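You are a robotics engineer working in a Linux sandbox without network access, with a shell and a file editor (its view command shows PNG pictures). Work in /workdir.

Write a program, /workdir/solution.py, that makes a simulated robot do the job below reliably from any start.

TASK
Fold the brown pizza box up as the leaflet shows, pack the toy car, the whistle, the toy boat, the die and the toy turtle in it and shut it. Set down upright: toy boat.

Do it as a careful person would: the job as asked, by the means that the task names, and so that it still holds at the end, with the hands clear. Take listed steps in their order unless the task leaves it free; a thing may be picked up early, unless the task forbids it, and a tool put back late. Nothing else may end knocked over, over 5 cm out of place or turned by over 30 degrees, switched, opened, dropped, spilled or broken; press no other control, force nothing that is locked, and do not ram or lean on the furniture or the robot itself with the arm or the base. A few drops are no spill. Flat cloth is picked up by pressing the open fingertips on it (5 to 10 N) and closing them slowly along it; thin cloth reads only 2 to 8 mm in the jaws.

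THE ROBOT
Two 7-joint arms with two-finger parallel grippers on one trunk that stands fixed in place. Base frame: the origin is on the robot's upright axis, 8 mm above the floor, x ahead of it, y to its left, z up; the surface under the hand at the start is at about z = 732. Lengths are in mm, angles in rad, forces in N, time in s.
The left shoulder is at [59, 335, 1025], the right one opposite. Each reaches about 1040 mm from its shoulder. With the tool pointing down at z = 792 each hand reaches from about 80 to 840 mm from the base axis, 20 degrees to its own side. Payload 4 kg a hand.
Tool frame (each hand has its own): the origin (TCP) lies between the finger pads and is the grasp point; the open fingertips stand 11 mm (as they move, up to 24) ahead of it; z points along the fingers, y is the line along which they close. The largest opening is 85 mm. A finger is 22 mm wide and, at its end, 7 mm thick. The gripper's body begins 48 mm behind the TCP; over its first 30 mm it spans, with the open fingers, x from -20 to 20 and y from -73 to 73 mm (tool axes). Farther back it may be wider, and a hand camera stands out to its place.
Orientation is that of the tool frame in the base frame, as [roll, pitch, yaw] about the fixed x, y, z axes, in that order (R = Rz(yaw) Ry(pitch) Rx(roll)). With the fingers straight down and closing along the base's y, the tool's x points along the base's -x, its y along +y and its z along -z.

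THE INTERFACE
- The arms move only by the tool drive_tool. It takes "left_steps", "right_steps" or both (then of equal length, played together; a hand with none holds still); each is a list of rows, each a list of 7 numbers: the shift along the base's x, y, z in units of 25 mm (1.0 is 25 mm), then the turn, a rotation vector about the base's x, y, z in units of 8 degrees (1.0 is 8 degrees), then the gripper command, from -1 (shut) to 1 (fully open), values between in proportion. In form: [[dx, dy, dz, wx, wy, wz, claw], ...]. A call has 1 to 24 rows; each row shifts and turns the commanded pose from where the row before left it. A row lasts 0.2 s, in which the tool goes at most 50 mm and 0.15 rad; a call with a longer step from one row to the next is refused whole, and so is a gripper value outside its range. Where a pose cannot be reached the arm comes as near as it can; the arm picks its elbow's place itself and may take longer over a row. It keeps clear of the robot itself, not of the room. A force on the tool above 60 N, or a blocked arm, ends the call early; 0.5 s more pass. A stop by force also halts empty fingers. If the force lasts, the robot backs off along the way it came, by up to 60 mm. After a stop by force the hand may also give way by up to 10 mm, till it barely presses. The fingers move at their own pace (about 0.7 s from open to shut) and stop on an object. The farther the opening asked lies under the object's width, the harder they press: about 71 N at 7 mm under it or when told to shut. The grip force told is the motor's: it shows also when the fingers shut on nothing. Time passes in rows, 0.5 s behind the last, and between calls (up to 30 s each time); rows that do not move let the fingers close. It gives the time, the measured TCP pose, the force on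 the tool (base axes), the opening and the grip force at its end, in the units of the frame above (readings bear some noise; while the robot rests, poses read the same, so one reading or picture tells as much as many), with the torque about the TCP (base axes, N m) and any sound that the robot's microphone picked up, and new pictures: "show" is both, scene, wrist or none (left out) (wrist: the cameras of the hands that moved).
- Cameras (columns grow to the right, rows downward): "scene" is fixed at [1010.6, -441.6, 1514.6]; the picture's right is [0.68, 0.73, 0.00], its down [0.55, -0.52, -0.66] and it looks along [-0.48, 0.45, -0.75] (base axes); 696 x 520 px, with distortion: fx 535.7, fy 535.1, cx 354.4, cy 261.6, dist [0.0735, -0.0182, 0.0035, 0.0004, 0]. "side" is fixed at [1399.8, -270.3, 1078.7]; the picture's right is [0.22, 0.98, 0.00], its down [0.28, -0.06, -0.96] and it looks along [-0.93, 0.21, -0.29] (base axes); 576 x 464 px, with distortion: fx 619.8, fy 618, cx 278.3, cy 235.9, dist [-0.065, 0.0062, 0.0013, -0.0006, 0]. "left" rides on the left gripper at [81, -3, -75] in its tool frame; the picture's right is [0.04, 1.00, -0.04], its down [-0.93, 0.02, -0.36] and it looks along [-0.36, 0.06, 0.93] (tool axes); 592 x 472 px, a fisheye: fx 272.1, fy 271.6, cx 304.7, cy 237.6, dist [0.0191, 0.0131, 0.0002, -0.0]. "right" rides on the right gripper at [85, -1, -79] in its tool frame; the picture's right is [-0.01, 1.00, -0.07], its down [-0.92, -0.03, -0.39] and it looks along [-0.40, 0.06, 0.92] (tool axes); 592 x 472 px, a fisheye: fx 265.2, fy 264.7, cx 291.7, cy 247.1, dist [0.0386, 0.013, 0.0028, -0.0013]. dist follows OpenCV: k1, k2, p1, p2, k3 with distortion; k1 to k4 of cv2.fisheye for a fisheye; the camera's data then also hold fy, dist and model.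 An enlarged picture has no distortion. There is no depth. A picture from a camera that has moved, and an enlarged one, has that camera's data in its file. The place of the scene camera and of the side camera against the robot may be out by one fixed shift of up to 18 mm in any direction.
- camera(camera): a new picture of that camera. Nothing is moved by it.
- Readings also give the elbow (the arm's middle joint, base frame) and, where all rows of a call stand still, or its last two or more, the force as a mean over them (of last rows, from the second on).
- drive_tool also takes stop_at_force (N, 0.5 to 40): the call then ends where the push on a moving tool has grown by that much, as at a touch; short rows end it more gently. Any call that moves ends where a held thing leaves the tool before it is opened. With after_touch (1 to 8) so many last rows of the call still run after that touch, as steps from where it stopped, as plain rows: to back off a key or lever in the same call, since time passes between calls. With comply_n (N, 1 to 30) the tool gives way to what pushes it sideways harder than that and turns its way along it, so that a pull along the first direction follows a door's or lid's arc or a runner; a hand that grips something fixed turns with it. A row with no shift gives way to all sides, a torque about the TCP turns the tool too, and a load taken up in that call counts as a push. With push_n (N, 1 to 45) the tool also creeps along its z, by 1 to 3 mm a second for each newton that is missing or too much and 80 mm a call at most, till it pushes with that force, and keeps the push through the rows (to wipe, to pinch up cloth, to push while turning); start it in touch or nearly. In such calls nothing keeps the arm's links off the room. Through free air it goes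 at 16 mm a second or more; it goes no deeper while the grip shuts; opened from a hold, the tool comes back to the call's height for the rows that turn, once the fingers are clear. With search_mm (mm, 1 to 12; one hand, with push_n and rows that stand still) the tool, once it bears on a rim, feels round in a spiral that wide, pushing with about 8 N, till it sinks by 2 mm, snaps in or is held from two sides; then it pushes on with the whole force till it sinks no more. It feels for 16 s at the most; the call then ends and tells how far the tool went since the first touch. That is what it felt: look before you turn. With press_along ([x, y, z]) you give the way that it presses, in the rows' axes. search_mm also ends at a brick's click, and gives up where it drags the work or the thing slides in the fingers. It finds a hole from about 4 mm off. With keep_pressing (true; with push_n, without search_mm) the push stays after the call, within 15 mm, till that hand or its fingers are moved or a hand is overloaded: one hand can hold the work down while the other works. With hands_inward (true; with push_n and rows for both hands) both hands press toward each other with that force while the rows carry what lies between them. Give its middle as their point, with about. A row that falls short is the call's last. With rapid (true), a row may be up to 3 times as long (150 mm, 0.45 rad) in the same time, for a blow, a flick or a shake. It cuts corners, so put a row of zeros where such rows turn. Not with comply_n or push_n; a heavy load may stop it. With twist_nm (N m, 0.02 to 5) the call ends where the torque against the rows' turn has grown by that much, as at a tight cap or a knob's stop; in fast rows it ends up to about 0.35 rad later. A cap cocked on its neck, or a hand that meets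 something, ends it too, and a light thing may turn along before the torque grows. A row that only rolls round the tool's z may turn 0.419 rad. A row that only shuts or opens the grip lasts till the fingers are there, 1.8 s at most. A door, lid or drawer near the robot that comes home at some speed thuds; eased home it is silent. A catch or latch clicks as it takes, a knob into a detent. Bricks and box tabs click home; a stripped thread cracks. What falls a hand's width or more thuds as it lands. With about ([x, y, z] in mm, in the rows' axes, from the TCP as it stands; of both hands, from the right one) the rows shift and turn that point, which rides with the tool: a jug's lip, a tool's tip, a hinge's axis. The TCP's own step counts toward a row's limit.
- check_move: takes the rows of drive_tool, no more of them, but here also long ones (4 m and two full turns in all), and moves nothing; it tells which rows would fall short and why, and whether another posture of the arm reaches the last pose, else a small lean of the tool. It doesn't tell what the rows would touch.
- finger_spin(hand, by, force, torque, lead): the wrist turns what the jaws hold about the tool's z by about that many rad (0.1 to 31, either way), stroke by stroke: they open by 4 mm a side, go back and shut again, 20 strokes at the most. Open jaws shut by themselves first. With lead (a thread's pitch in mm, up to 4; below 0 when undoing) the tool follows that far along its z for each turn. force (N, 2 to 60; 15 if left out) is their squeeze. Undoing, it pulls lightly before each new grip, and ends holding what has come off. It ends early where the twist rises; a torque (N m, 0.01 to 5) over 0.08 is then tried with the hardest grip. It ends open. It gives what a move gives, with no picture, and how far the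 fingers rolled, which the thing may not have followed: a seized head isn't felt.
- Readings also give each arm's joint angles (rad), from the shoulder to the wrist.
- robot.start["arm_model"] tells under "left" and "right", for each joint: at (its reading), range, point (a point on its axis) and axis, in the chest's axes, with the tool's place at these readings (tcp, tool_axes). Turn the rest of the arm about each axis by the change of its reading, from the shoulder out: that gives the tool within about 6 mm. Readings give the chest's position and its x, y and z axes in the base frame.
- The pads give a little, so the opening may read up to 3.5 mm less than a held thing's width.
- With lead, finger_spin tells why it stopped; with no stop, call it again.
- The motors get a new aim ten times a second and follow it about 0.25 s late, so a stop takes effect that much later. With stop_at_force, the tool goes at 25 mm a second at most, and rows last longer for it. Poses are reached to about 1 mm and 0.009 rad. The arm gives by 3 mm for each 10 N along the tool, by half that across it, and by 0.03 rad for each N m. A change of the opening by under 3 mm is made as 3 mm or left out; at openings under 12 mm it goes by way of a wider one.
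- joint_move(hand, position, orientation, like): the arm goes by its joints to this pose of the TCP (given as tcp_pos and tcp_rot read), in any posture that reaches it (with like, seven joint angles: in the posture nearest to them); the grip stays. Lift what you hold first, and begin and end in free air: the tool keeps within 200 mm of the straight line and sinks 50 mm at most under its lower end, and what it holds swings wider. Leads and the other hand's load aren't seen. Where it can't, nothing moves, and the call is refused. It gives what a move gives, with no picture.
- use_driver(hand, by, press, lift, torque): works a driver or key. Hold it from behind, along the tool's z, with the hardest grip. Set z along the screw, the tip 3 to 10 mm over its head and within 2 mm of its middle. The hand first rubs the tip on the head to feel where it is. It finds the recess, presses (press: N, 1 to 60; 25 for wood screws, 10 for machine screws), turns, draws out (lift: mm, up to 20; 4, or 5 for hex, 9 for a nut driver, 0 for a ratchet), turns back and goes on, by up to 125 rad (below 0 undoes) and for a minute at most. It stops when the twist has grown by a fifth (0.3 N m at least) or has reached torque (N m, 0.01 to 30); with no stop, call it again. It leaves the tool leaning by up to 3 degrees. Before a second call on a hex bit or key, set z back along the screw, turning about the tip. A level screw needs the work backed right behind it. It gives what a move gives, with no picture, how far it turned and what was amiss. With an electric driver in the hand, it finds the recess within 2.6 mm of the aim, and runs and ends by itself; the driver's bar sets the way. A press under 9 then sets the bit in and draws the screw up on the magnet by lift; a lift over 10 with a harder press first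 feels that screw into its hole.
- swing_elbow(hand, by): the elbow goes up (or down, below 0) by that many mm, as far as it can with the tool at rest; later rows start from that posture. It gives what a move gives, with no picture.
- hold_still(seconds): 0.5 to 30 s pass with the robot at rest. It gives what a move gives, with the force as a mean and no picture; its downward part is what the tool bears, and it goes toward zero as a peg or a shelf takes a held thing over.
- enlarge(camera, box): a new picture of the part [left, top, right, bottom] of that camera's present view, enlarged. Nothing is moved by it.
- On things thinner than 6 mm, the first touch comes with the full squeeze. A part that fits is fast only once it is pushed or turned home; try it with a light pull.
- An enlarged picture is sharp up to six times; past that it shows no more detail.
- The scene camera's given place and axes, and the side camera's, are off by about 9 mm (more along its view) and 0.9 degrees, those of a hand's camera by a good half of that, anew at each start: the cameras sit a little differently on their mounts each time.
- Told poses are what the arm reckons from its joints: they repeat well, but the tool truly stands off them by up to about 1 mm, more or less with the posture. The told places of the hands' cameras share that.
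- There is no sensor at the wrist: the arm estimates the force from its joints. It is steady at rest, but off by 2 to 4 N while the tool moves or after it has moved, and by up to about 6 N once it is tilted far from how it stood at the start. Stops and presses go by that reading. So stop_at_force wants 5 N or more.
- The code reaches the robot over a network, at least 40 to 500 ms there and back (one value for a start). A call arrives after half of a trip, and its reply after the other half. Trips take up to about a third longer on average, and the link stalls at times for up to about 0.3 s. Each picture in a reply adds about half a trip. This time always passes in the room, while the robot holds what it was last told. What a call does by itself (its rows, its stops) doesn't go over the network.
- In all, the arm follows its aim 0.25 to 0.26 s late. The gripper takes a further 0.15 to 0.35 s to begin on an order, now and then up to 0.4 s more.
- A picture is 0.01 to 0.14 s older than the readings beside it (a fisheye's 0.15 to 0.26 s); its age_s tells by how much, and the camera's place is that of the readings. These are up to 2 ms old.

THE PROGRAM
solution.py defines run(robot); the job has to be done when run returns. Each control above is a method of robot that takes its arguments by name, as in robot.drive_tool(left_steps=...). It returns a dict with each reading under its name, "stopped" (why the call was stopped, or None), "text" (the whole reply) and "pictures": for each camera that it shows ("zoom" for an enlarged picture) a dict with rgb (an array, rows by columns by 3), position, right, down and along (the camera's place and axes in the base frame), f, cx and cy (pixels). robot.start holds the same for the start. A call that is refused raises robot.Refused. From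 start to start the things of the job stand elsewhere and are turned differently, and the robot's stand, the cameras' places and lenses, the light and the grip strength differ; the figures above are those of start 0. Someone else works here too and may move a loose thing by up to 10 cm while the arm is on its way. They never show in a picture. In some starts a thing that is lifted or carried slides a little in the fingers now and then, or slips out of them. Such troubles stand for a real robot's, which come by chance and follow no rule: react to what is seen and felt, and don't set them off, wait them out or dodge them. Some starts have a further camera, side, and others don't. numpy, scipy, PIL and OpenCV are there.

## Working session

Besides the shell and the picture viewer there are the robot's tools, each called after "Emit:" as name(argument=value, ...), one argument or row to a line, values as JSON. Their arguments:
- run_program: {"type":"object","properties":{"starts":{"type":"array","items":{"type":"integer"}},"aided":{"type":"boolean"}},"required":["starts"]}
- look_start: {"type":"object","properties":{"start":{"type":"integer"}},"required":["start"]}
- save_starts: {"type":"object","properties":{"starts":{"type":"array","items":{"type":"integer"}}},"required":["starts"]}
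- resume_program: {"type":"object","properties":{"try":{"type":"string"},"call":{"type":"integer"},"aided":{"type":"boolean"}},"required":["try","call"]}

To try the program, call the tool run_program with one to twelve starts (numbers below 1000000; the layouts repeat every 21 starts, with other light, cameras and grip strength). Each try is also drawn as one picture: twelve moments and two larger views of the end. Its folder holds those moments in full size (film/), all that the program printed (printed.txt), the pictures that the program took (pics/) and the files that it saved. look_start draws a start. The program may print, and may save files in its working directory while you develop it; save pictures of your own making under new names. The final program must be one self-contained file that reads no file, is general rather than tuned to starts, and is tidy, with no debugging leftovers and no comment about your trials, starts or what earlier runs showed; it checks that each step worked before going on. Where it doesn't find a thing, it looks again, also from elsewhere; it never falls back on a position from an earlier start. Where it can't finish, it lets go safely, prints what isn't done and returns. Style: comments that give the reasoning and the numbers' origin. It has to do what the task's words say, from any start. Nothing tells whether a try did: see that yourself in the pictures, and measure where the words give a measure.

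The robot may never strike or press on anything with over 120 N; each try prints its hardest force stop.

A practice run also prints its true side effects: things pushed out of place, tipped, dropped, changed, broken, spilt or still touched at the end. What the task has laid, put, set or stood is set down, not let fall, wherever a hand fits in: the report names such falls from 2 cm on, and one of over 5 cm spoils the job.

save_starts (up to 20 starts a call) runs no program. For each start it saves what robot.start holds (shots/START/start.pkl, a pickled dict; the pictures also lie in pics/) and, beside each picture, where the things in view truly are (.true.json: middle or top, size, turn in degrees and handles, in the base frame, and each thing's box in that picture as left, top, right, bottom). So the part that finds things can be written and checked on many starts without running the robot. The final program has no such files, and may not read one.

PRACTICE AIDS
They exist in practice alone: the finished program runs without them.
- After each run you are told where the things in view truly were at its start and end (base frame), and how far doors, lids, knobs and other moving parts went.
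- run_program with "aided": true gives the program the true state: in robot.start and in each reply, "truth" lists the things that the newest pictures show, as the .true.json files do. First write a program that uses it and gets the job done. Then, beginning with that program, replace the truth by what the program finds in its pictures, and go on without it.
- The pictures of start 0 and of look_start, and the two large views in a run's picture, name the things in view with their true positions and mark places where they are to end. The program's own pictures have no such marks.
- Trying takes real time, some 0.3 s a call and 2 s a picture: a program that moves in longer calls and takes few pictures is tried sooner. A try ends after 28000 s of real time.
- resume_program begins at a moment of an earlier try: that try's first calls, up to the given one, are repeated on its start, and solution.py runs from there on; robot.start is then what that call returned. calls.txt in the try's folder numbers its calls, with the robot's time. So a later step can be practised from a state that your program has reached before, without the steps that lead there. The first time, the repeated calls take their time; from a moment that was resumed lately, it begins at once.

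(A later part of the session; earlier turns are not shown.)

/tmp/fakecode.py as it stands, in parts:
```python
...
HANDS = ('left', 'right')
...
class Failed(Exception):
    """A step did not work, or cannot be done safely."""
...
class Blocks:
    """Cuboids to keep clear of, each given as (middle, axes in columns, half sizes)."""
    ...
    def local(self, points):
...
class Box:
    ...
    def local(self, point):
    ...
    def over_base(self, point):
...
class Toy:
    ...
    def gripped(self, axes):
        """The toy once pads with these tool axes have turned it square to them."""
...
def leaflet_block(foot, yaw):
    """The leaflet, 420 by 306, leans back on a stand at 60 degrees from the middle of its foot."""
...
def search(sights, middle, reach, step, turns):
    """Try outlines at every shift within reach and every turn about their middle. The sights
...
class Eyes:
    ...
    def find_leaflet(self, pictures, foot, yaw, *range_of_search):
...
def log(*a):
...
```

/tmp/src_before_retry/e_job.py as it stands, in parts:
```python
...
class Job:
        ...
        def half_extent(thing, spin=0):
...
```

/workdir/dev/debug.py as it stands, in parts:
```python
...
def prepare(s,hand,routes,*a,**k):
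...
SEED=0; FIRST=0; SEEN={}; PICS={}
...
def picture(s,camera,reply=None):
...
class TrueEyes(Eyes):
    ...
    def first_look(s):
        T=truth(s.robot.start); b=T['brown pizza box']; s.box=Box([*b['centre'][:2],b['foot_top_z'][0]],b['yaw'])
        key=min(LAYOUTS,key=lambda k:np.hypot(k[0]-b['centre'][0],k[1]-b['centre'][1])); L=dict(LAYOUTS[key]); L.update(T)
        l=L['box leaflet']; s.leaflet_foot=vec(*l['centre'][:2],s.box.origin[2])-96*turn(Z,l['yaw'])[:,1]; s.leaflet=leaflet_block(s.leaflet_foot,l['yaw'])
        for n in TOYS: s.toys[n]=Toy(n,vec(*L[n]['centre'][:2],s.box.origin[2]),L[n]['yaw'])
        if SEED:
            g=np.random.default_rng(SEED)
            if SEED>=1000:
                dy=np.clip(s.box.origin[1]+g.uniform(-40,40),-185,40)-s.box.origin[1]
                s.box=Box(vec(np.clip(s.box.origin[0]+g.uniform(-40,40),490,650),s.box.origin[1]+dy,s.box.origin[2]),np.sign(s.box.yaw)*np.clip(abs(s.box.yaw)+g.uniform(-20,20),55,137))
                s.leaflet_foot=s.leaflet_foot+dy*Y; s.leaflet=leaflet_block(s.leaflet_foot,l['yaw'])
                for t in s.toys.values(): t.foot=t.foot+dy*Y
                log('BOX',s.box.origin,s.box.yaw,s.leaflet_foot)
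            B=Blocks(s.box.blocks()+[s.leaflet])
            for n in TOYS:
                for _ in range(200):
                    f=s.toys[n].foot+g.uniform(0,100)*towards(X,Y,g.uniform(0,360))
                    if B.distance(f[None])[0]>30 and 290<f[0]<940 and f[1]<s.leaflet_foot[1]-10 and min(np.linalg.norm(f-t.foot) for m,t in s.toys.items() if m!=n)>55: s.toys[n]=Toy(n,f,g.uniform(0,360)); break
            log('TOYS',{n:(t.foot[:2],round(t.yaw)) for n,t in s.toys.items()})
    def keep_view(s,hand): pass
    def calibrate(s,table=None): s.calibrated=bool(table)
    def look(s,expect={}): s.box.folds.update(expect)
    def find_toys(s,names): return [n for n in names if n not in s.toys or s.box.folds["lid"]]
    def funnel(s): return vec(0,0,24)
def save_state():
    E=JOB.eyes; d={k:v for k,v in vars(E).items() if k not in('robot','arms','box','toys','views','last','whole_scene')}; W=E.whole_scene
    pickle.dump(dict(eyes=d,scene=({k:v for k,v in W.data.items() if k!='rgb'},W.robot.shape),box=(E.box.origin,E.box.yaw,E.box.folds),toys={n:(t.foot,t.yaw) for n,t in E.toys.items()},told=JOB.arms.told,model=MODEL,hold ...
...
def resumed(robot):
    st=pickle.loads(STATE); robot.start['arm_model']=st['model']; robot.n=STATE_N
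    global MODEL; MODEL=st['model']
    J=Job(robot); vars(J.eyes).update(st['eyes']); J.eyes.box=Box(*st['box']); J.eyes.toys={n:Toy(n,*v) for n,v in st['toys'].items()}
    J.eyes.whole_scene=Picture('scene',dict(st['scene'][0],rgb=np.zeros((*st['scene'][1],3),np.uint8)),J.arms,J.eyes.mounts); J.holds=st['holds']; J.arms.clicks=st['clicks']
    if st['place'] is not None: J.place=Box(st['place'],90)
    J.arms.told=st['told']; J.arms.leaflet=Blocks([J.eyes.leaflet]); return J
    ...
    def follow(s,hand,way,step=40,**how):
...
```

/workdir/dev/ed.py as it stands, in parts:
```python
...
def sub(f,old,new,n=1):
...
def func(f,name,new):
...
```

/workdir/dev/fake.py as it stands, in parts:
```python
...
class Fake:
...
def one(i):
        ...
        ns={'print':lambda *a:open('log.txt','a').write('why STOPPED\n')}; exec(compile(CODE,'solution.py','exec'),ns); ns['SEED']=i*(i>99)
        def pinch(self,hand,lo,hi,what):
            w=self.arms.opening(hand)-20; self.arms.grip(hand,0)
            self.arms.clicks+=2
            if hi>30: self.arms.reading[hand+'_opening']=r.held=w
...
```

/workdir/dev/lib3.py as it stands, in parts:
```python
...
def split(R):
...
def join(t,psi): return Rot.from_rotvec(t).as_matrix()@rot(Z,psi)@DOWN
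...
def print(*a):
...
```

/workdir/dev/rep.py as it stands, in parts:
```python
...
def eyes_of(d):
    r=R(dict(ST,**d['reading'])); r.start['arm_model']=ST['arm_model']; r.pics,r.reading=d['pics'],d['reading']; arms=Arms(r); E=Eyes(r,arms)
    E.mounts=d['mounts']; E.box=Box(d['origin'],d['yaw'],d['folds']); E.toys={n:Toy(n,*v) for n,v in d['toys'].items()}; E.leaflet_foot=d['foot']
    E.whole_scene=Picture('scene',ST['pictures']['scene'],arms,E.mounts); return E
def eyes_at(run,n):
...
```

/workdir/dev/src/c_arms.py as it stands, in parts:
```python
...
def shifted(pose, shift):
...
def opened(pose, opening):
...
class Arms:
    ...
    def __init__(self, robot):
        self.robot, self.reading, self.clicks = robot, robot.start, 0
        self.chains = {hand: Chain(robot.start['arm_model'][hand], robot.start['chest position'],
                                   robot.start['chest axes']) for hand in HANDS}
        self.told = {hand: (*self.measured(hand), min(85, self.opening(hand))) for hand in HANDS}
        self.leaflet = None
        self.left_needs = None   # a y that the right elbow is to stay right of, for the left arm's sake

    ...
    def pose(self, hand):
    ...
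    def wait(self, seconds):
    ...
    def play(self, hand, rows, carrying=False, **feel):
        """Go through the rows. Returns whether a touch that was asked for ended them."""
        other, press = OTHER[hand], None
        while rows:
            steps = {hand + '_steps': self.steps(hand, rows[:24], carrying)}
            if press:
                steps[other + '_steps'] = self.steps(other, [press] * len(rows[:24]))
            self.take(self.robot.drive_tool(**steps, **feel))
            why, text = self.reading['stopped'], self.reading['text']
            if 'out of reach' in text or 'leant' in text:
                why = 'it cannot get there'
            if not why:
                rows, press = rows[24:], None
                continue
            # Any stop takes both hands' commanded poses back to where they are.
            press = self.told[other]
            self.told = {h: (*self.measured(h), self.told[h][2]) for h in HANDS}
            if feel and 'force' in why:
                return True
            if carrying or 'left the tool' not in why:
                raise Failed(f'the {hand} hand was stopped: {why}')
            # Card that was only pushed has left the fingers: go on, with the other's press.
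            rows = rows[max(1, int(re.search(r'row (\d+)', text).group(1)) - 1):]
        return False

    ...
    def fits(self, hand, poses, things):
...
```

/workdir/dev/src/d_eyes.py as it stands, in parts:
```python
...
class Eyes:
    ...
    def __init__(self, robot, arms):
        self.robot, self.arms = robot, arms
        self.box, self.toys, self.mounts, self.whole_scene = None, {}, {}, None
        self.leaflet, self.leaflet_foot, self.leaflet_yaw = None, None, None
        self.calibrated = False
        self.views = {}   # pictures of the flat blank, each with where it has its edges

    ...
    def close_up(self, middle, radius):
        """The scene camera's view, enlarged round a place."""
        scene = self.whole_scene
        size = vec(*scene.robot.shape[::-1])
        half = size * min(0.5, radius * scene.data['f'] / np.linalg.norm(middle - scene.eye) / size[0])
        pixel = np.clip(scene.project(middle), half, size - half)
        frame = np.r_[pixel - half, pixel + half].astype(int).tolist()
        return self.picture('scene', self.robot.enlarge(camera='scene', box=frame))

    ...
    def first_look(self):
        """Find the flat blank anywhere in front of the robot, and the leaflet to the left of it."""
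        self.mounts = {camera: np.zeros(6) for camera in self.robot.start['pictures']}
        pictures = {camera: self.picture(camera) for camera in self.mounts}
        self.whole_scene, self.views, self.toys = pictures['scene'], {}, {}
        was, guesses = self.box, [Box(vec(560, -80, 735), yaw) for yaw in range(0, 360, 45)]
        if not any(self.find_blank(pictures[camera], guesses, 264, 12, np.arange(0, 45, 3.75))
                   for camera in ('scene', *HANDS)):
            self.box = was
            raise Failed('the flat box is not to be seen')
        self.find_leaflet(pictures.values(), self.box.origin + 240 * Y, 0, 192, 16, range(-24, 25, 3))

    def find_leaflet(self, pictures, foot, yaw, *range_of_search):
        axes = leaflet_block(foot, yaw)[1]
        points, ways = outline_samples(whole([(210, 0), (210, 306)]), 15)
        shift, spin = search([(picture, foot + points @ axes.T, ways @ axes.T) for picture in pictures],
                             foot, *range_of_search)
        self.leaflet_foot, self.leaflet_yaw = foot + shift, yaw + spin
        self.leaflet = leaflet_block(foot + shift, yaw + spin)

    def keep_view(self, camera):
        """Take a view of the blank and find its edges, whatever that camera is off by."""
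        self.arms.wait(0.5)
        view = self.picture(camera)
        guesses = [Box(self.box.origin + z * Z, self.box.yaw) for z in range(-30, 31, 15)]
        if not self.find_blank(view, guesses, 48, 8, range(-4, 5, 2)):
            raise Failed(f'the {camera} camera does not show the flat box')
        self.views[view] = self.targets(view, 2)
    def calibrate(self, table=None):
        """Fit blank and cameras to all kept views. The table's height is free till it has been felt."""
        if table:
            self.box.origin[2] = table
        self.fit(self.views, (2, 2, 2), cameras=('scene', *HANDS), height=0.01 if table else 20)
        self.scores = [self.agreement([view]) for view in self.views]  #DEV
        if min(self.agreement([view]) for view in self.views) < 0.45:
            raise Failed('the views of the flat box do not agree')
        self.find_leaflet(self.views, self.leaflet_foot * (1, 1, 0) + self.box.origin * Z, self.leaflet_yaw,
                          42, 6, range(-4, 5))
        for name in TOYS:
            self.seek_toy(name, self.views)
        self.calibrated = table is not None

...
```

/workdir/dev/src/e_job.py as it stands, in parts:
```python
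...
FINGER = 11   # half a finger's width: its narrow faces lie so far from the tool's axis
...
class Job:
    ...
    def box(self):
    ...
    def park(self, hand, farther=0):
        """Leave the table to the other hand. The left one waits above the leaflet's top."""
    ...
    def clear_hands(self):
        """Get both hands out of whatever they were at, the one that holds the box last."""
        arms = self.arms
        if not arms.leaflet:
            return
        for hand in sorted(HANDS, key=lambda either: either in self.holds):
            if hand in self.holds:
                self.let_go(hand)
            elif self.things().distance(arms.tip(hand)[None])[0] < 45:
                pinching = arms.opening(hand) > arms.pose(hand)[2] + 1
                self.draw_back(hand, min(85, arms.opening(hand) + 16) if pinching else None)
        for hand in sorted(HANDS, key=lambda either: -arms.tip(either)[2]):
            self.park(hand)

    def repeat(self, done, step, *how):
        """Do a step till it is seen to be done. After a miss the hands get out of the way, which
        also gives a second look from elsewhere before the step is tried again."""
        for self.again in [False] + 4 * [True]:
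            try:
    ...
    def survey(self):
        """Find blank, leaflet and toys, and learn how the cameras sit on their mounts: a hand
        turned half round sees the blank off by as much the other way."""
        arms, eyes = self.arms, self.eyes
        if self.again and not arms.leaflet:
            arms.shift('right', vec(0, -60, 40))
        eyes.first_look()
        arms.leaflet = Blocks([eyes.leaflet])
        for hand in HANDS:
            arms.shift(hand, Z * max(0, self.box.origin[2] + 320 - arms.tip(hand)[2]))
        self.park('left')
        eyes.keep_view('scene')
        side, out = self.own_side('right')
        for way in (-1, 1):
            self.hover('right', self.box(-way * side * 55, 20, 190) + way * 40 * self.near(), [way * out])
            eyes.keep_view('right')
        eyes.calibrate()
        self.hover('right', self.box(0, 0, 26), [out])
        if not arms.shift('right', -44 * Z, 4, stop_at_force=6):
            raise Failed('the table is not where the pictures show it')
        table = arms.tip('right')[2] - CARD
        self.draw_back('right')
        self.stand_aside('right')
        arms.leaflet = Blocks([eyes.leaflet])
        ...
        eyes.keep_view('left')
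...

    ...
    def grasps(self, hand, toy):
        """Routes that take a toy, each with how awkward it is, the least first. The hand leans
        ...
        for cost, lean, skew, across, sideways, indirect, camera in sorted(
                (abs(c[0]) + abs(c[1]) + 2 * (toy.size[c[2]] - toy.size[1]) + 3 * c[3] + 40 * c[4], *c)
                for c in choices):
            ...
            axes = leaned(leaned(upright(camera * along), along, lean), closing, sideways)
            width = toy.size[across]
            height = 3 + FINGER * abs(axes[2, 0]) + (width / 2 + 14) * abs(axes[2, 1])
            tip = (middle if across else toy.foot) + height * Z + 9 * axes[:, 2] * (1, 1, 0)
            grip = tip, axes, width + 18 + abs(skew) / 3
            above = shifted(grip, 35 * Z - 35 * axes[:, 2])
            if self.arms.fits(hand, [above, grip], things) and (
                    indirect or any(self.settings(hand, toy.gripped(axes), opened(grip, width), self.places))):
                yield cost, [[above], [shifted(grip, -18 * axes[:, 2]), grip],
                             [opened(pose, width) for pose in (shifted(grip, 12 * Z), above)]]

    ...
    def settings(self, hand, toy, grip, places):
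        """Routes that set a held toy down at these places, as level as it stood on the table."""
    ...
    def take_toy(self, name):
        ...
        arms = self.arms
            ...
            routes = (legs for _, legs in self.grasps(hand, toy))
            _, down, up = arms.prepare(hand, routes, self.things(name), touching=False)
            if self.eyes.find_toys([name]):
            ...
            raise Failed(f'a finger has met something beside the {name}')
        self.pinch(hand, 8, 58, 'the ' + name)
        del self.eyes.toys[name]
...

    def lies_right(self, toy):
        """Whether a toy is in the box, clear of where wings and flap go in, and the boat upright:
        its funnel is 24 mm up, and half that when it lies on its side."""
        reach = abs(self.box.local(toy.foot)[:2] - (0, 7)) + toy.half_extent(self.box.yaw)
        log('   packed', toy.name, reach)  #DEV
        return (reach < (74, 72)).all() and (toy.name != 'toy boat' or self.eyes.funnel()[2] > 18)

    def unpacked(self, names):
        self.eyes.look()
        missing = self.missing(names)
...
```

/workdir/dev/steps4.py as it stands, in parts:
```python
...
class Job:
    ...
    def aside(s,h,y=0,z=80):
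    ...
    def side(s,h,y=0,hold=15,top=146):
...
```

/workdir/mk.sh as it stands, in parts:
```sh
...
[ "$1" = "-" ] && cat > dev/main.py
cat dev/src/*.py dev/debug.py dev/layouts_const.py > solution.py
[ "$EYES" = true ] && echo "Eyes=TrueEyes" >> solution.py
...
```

```bash
cd /workdir; for r in 062_start2012 058_start2010; do grep -B4 -A0 "RETRY pack_toy ('die" runs/$r/log.txt | sed -E 's/ +/ /g; s/oF \[[^]]*\] //' | cut -c1-130; grep -A14 "RETRY pack_toy ('die" runs/$r/log.txt | grep -E "TOYS|pinch" | sed -E 's/ +/ /g; s/oF \[[^]]*\] //' | cut -c1-110 | head -3; grep "plan grasp die" runs/$r/log.txt | cut -c1-32 | tr -d '\n'; echo; done; python3 - <<'E'
import glob,re,collections
R=collections.defaultdict(list)
for d in sorted(glob.glob('runs/0[456]*/log.txt')):
    c=None
    for l in open(d):
        if 'plan grasp' in l: c=l.split()[2:5]
        if 'pinch<take_toy' in l and c: g=re.search(r' g (\S+)',l).group(1); R[c[0]].append((round(float(c[2])),round(float(g))))
for k,v in R.items(): print(k,' '.join(f'{a}:{b}' for a,b in sorted(v)))
E
```

```text
 plan take_toy<pack_toy right score 11 rank 10 rows 19 swing 2 cpu 0.8
TOYS 435 788s cpu0 die[924. -47.] 60 s0.82 
 [436] take_toy<pack_toy r [ 143.8 -352.9 14.4] err [ 0.2 -0.4 0.6] F [1.1 0.4 2.7] g 48.5 
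 [437] pinch<take_toy r [ 143.5 -352.6 13.5] err [-0.1 -0.2 -0.3] F [-1.6 1.3 3.1] g 0.0 
RETRY pack_toy ('die',) the right hand did not get hold of the die pack_toy:1910 > take_toy:1902 > pinch:1183
RETRY pack_toy ('die',) the right hand did not get hold of the die pack_toy:1910 > take_toy:1902 > pinch:1183
TOYS 448 806s cpu1 die[870. -33.] 152 s0.90 
TOYS 452 809s cpu0 die[870. -33.] 152 s0.90 
   plan grasp die right 64.0 sco   plan grasp die left 36.0 scor
 plan take_toy<pack_toy right score 20 rank 1 rows 1 swing 0 cpu 0.1
TOYS 429 784s cpu0 die[748. -5.] 124 s0.84 
 [430] take_toy<pack_toy r [ 134.8 -169.3 4.1] err [ 0.2 0.5 -0.8] F [ 0.3 -0. 0.9] g 40.4 
 [431] pinch<take_toy r [ 135. -169.5 4.2] err [ 0.3 0.3 -0.7] F [1.1 0.1 1.1] g 0.0 
RETRY pack_toy ('die',) the right hand did not get hold of the die pack_toy:1894 > take_toy:1886 > pinch:1168
RETRY pack_toy ('die',) the right hand did not get hold of the die pack_toy:1894 > take_toy:1886 > pinch:1168
TOYS 444 807s cpu0 die[689. 1.] 28 s0.90 
TOYS 448 810s cpu0 die[689. 1.] 28 s0.90 
   plan grasp die right 10.0 sco   plan grasp die right 10.0 sco   plan grasp die right 10.0 sco   plan grasp die left 0.0 score
car 0:26 0:26 0:26 0:26 0:26 0:27 0:27 0:29 0:29 0:30 0:30 0:30 0:30 0:30 0:30 0:30 0:30 0:30 10:27 10:27 10:28 10:28 10:29 20:27 20:30 21:51 36:28
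stle 0:8 0:24 0:24 0:25 0:25 0:25 0:25 0:25 0:26 0:26 0:26 0:26 0:26 0:27 0:27 10:0 10:25 10:26 20:25 20:25 20:27 21:0 21:25 28:23 28:26 28:27 36:0 36:25 85:52
boat 0:24 0:24 0:24 0:24 0:24 0:25 0:25 0:25 0:25 0:26 0:26 0:27 0:27 0:27 0:28 10:24 10:24 10:25 10:25 10:25 20:24 28:26 28:26 36:25 36:28 44:27 44:28 76:46
die 0:22 0:23 0:23 0:23 0:24 0:24 0:24 0:25 0:25 0:25 0:26 0:26 0:26 10:0 10:24 10:24 10:24 10:25 20:24 20:24 20:24 20:24 36:23 36:24 44:28 64:0 77:24
rtle 0:28 0:28 0:29 0:29 0:30 0:30 0:31 0:31 0:31 0:32 10:28 10:28 10:29 10:29 10:30 38:43 40:28 49:26 49:29 56:0 56:27 57:24 57:27 57:31 64:29 76:32
```

```bash
cd /workdir/dev; python3 - <<'E'
from ed import *
# leaflet: all pictures; again after a knock
sub('d','''        self.box, self.toys, self.mounts, self.whole_scene = None, {}, {}, None''','''        self.box, self.toys, self.mounts, self.overview = None, {}, {}, {}''')
sub('d',"scene = self.whole_scene","scene = self.overview['scene']")
sub('d','''        pictures = {camera: self.picture(camera) for camera in self.mounts}
        self.whole_scene, self.views, self.toys = pictures['scene'], {}, {}''','''        pictures = {camera: self.picture(camera) for camera in self.mounts}
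        self.overview, self.views, self.toys = pictures, {}, {}''')
sub('d','''        self.find_leaflet(self.views, self.leaflet_foot * (1, 1, 0) + self.box.origin * Z, self.leaflet_yaw,
                          42, 6, range(-4, 5))''','''        self.find_leaflet([*self.views, *self.overview.values()], self.leaflet_foot * (1, 1, 0) + self.box.origin * Z,
                          self.leaflet_yaw, 42, 6, range(-4, 5))''')
sub('d','''        self.leaflet = leaflet_block(foot + shift, yaw + spin)
''','''        self.leaflet = leaflet_block(foot + shift, yaw + spin)
        self.arms.leaflet = Blocks([self.leaflet])

    def check_leaflet(self):
        self.arms.wait(0.5)
        pictures = [self.picture(camera) for camera in self.mounts]
        for range_of_search in ((96, 12, range(-24, 25, 3)), (24, 6, range(-3, 4))):
            self.find_leaflet(pictures, self.leaflet_foot, self.leaflet_yaw, *range_of_search)
''')
sub('e','''        arms.leaflet = Blocks([eyes.leaflet])
''','',3)
sub('c','''        self.leaflet = None
''','''        self.leaflet, self.knocked = None, False
''')
sub('c','''            if carrying or 'left the tool' not in why:
''','''            self.knocked |= 'left the tool' not in why
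            if carrying or 'left the tool' not in why:
''')
sub('e','''            self.park(hand)

    def repeat''','''            self.park(hand)
        if arms.knocked:
            self.eyes.check_leaflet()
            arms.knocked = False

    def repeat''')
sub('e','''        """Get both hands out of whatever they were at, the one that holds the box last."""''','''        """Get both hands out of whatever they were at, the one that holds the box last. If an arm
        has met something, that may have been the leaflet."""''')
sub('debug.py',"'last','whole_scene')}; W=E.whole_scene","'last','overview')}; W=E.overview['scene']")
sub('debug.py',"J.eyes.whole_scene=Picture","J.eyes.overview['scene']=Picture")
sub('debug.py',"        if SEED:\n","        s.arms.leaflet=Blocks([s.leaflet])\n        if SEED:\n")
sub('debug.py',"s.leaflet=leaflet_block(s.leaflet_foot,l['yaw'])\n                for","s.leaflet=leaflet_block(s.leaflet_foot,l['yaw']); s.arms.leaflet=Blocks([s.leaflet])\n                for")
sub('debug.py',"-96*turn","-98.5*turn")
sub('debug.py',"    def keep_view(s,hand): pass\n","    def keep_view(s,hand): pass\n    def check_leaflet(s): pass\n")
sub('rep.py',"E.whole_scene=Picture","E.overview['scene']=Picture")
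# grasps: deeper, level while shutting, ends only if need be
sub('e','''+ 2 * (toy.size[c[2]] - toy.size[1]) + 3''','''+ 55 * (toy.size[c[2]] > toy.size[1]) + 3''')
sub('e','''            width = toy.size[across]
            height = 3 + FINGER * abs(axes[2, 0]) + (width / 2 + 14) * abs(axes[2, 1])
            tip = (middle if across else toy.foot) + height * Z + 9 * axes[:, 2] * (1, 1, 0)
            grip = tip, axes, width + 18 + abs(skew) / 3
            above = shifted(grip, 35 * Z - 35 * axes[:, 2])
            if self.arms.fits(hand, [above, grip], things) and (
                    indirect or any(self.settings(hand, toy.gripped(axes), opened(grip, width), self.places))):
                yield cost, [[above], [shifted(grip, -18 * axes[:, 2]), grip],
                             [opened(pose, width) for pose in (shifted(grip, 12 * Z), above)]]''','''            width, foot = toy.size[across], (middle if across else toy.foot) + 9 * axes[:, 2] * (1, 1, 0)
            # The fingers' lowest corner stays 1.5 mm up, as the turtle is widest near the table.
            astride, grip = ((foot + Z * (1.5 + abs(axes[2, :2]) @ (FINGER, opening / 2 + 4)), axes, opening)
                             for opening in (width + 18 + abs(skew) / 3, width))
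            above = shifted(astride, 35 * Z - 35 * axes[:, 2])
            if self.arms.fits(hand, [above, astride], things) and (
                    indirect or any(self.settings(hand, toy.gripped(axes), grip, self.places))):
                yield cost, [[above], [shifted(astride, -18 * axes[:, 2]), astride], [grip],
                             [shifted(grip, 12 * Z), opened(above, width)]]''')
sub('e','_, down, up = arms.prepare(hand, routes','_, down, grip, up = arms.prepare(hand, routes')
sub('e','''        self.pinch(hand, 8, 58, 'the ' + name)''','''        self.pinch(hand, 8, 58, 'the ' + name, grip[0])''')
func('e','pinch','''    def pinch(self, hand, thinnest, thickest, what, pose=None):
        """Shut the fingers and see that something of the right thickness is between them. The pose
        is where they are to end on a thick thing."""
        self.arms.follow(hand, [pose or opened(self.arms.pose(hand), 0)] * 2, carrying=True)
        if not thinnest < self.arms.opening(hand) < thickest:
            raise Failed(f'the {hand} hand did not get hold of {what}')''')
sub('fake.py',"""def pinch(self,hand,lo,hi,what):
            w=self.arms.opening(hand)-20; self.arms.grip(hand,0)""","""def pinch(self,hand,lo,hi,what,pose=None):
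            w=pose and pose[2]; self.arms.follow(hand,[pose],carrying=True) if pose else self.arms.grip(hand,0)""")
func('e','lies_right','''    def lies_right(self, toy):
        """Whether a toy is in the box, clear of where wings and flap go in, and the boat upright:
        its funnel is 24 mm up, and half that when it lies on its side. One that lies too near
        the walls for any finger is left for the lid to push aside."""
        reach = abs(self.box.local(toy.foot)[:2] - (0, 7)) + toy.half_extent(self.box.yaw)
        log('   packed', toy.name, reach)  #DEV
        placed = (reach < (74, 72)).all() or (
            self.box.over_base(toy.foot) and not any(any(self.grasps(hand, toy)) for hand in HANDS))
        return placed and (toy.name != 'toy boat' or self.eyes.funnel()[2] > 18)''')
E
cd ..; grep -n "pinching\|arms.grip(hand, 0)" dev/src/e_job.py; ./fk.sh; n=$(grep -n "RETRY tuck_lid" runs/062_start1998/log.txt | cut -d: -f1); sed -n "$((n-26)),$((n))p" runs/062_start1998/log.txt | grep -v "plan\|park" | sed -E 's/ +/ /g; s/err \[[^]]*\] //' | cut -c1-130
```

```text
112:                pinching = arms.opening(hand) > arms.pose(hand)[2] + 1
113:                self.draw_back(hand, min(85, arms.opening(hand) + 16) if pinching else None)
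485:        if arms.grip(hand, 0) > 11:
11: 1 fold_ear left -1 155 the left hand has no clear way | 
TOYS 453 653s cpu2 car[540. -63.] 184 stle[614. -54.] 0 boat[ 533. -132.] 268 die[ 576. -155.] 0 rtle[ 620. -135.] 184 s0.84 
 packed toy car [53.9 61.9]
 packed whistle [58.4 62.1]
 packed toy boat [55.1 61.9]
FUNNEL 457 656s cpu0 [ 2.2 9.2 26.8] 
 packed die [66.9 18.1]
 packed toy turtle [51.4 62.2]
 [459] hold_front<tuck_lid l [ 53.5 -78.7 80.4] F [-2.4 -1.8 1.4] oF [-1. -1. 1.] g 36.5 
LOOK 463 663s cpu1 [ 586.8 -102.1 748.7] 91.9 ag[57.] ba=40 
 [464] hold_front<tuck_lid l [ 56.3 -78.2 30.6] F [-3.1 -2.3 0.6] oF [-1. -1. 1.] g 36.5 
 [465] pinch<hold_front l [ 55. -78.3 30.1] F [-3. -1.8 1.1] oF [-1. -1. 1.] g 9.6 
LOOK 469 667s cpu1 [ 586.8 -101.2 748.7] 92.2 ag[60.] ba=40 
 [472] tuck_lid<shut r [-120.9 209.5 86.5] F [-1.2 -1.6 -0.5] oF [-3. -2. 1.] g 0.0 
 [473] tuck_lid<shut r [-70.4 46.8 127.6] F [-2.2 1.8 0.4] oF [-2. -4. 1.] g 0.0 
 ! stopped in row 10 (right hand): the force on the tool changed by as much as was asked; the commanded pose now lies on the row's
 [474] tuck_lid<shut r [-71. 14.9 110.6] F [-2.4 -0.1 1.8] oF [-1. -1. 0.] g 0.0 
 [475] leave_lid<tuck_lid r [-70.1 16.7 120.3] F [-2.8 0.6 -0.5] oF [-2. -2. -1.] g 14.8 
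 [476] leave_lid<tuck_lid r [-239.9 16.2 130. ] F [-0.6 -1.2 0.3] oF [-2. -2. 1.] g 14.8 
TOYS 481 691s cpu1 car[545. -62.] 180 stle[617. -51.] 4 boat[ 539. -131.] 260 die[ 582. -153.] 16 rtle[ 627. -132.] 184 s0.82 
LOOK 485 694s cpu1 [ 592. -100.7 748.7] 94.0 ag[52.] ba=47 li=14 
RETRY tuck_lid () it did not come out right 
```

```bash
cd /workdir; ls; cat mk.sh tidy.sh fk.sh; wc -l dev/src/*.py
```

```text
dev
fk.sh
lg.sh
mk.sh
pics
runs
shots
show.sh
solution.py
start0
tidy.sh
tools_montage.py
v
#!/bin/bash
# mk.sh [-]: dev build = src + debug + main (stdin text with '-').  env: EYES=true uses the truth; STATE=runs/x/stateNNN.pkl embeds a resume state
[ "$1" = "-" ] && cat > dev/main.py
cat dev/src/*.py dev/debug.py dev/layouts_const.py > solution.py
[ "$EYES" = true ] && echo "Eyes=TrueEyes" >> solution.py
[ -n "$STATE" ] && python3 -c "import sys;f=sys.argv[1];print('STATE=',open(f,'rb').read());print('STATE_N=',int(f[-7:-4]))" $STATE >> solution.py
cat dev/main.py >> solution.py
#!/bin/bash
# tidy.sh: final build = src without the #DEV lines
cd /workdir; cat dev/src/*.py | grep -v '#DEV' | python3 -c "
import sys,re
s=sys.stdin.read()
s=re.sub(r'\n{4,}','\n\n\n',s)
s=re.sub(r'\n+(# -{20})',r'\n\n\n\1',s)
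open('solution.py','w').write(s.rstrip('\n')+'\n')"
python3 -c "import solution" && rm -rf __pycache__; wc solution.py
#!/bin/bash
# fk.sh ids: kinematic stand-in; prints only stops, retries (counted) and low scores
cd /workdir; export OMP_NUM_THREADS=1; cp dev/main.py /tmp/main.keep; : > dev/main.py; EYES=true ./mk.sh; cp solution.py /tmp/fakecode.py; cp /tmp/main.keep dev/main.py; ./mk.sh
CODE=/tmp/fakecode.py python3 dev/fake.py "$@" > /tmp/fk.txt
for i in ${@:-$(seq 0 20)}; do L=/tmp/fake$i/log.txt; r=$(grep RETRY $L | sed -E "s/RETRY //; s/ [a-z_]+:[0-9]+.*//; s/it did not come out right/stopover/; s/pack_toy//; s/[(),']//g; s/toy //" | uniq -c | tr -s ' \n' ' '); [ -n "$r" ] && echo -n "$i$(grep -q STOPPED $L && echo ' STOP'):$r| "; done; echo; grep -E "^[0-9]" /tmp/fk.txt | grep -v " ok" | cut -c1-200
    84 dev/src/a_head.py
   151 dev/src/b_box.py
   355 dev/src/c_arms.py
   507 dev/src/d_eyes.py
  1008 dev/src/e_job.py
  2105 total
```

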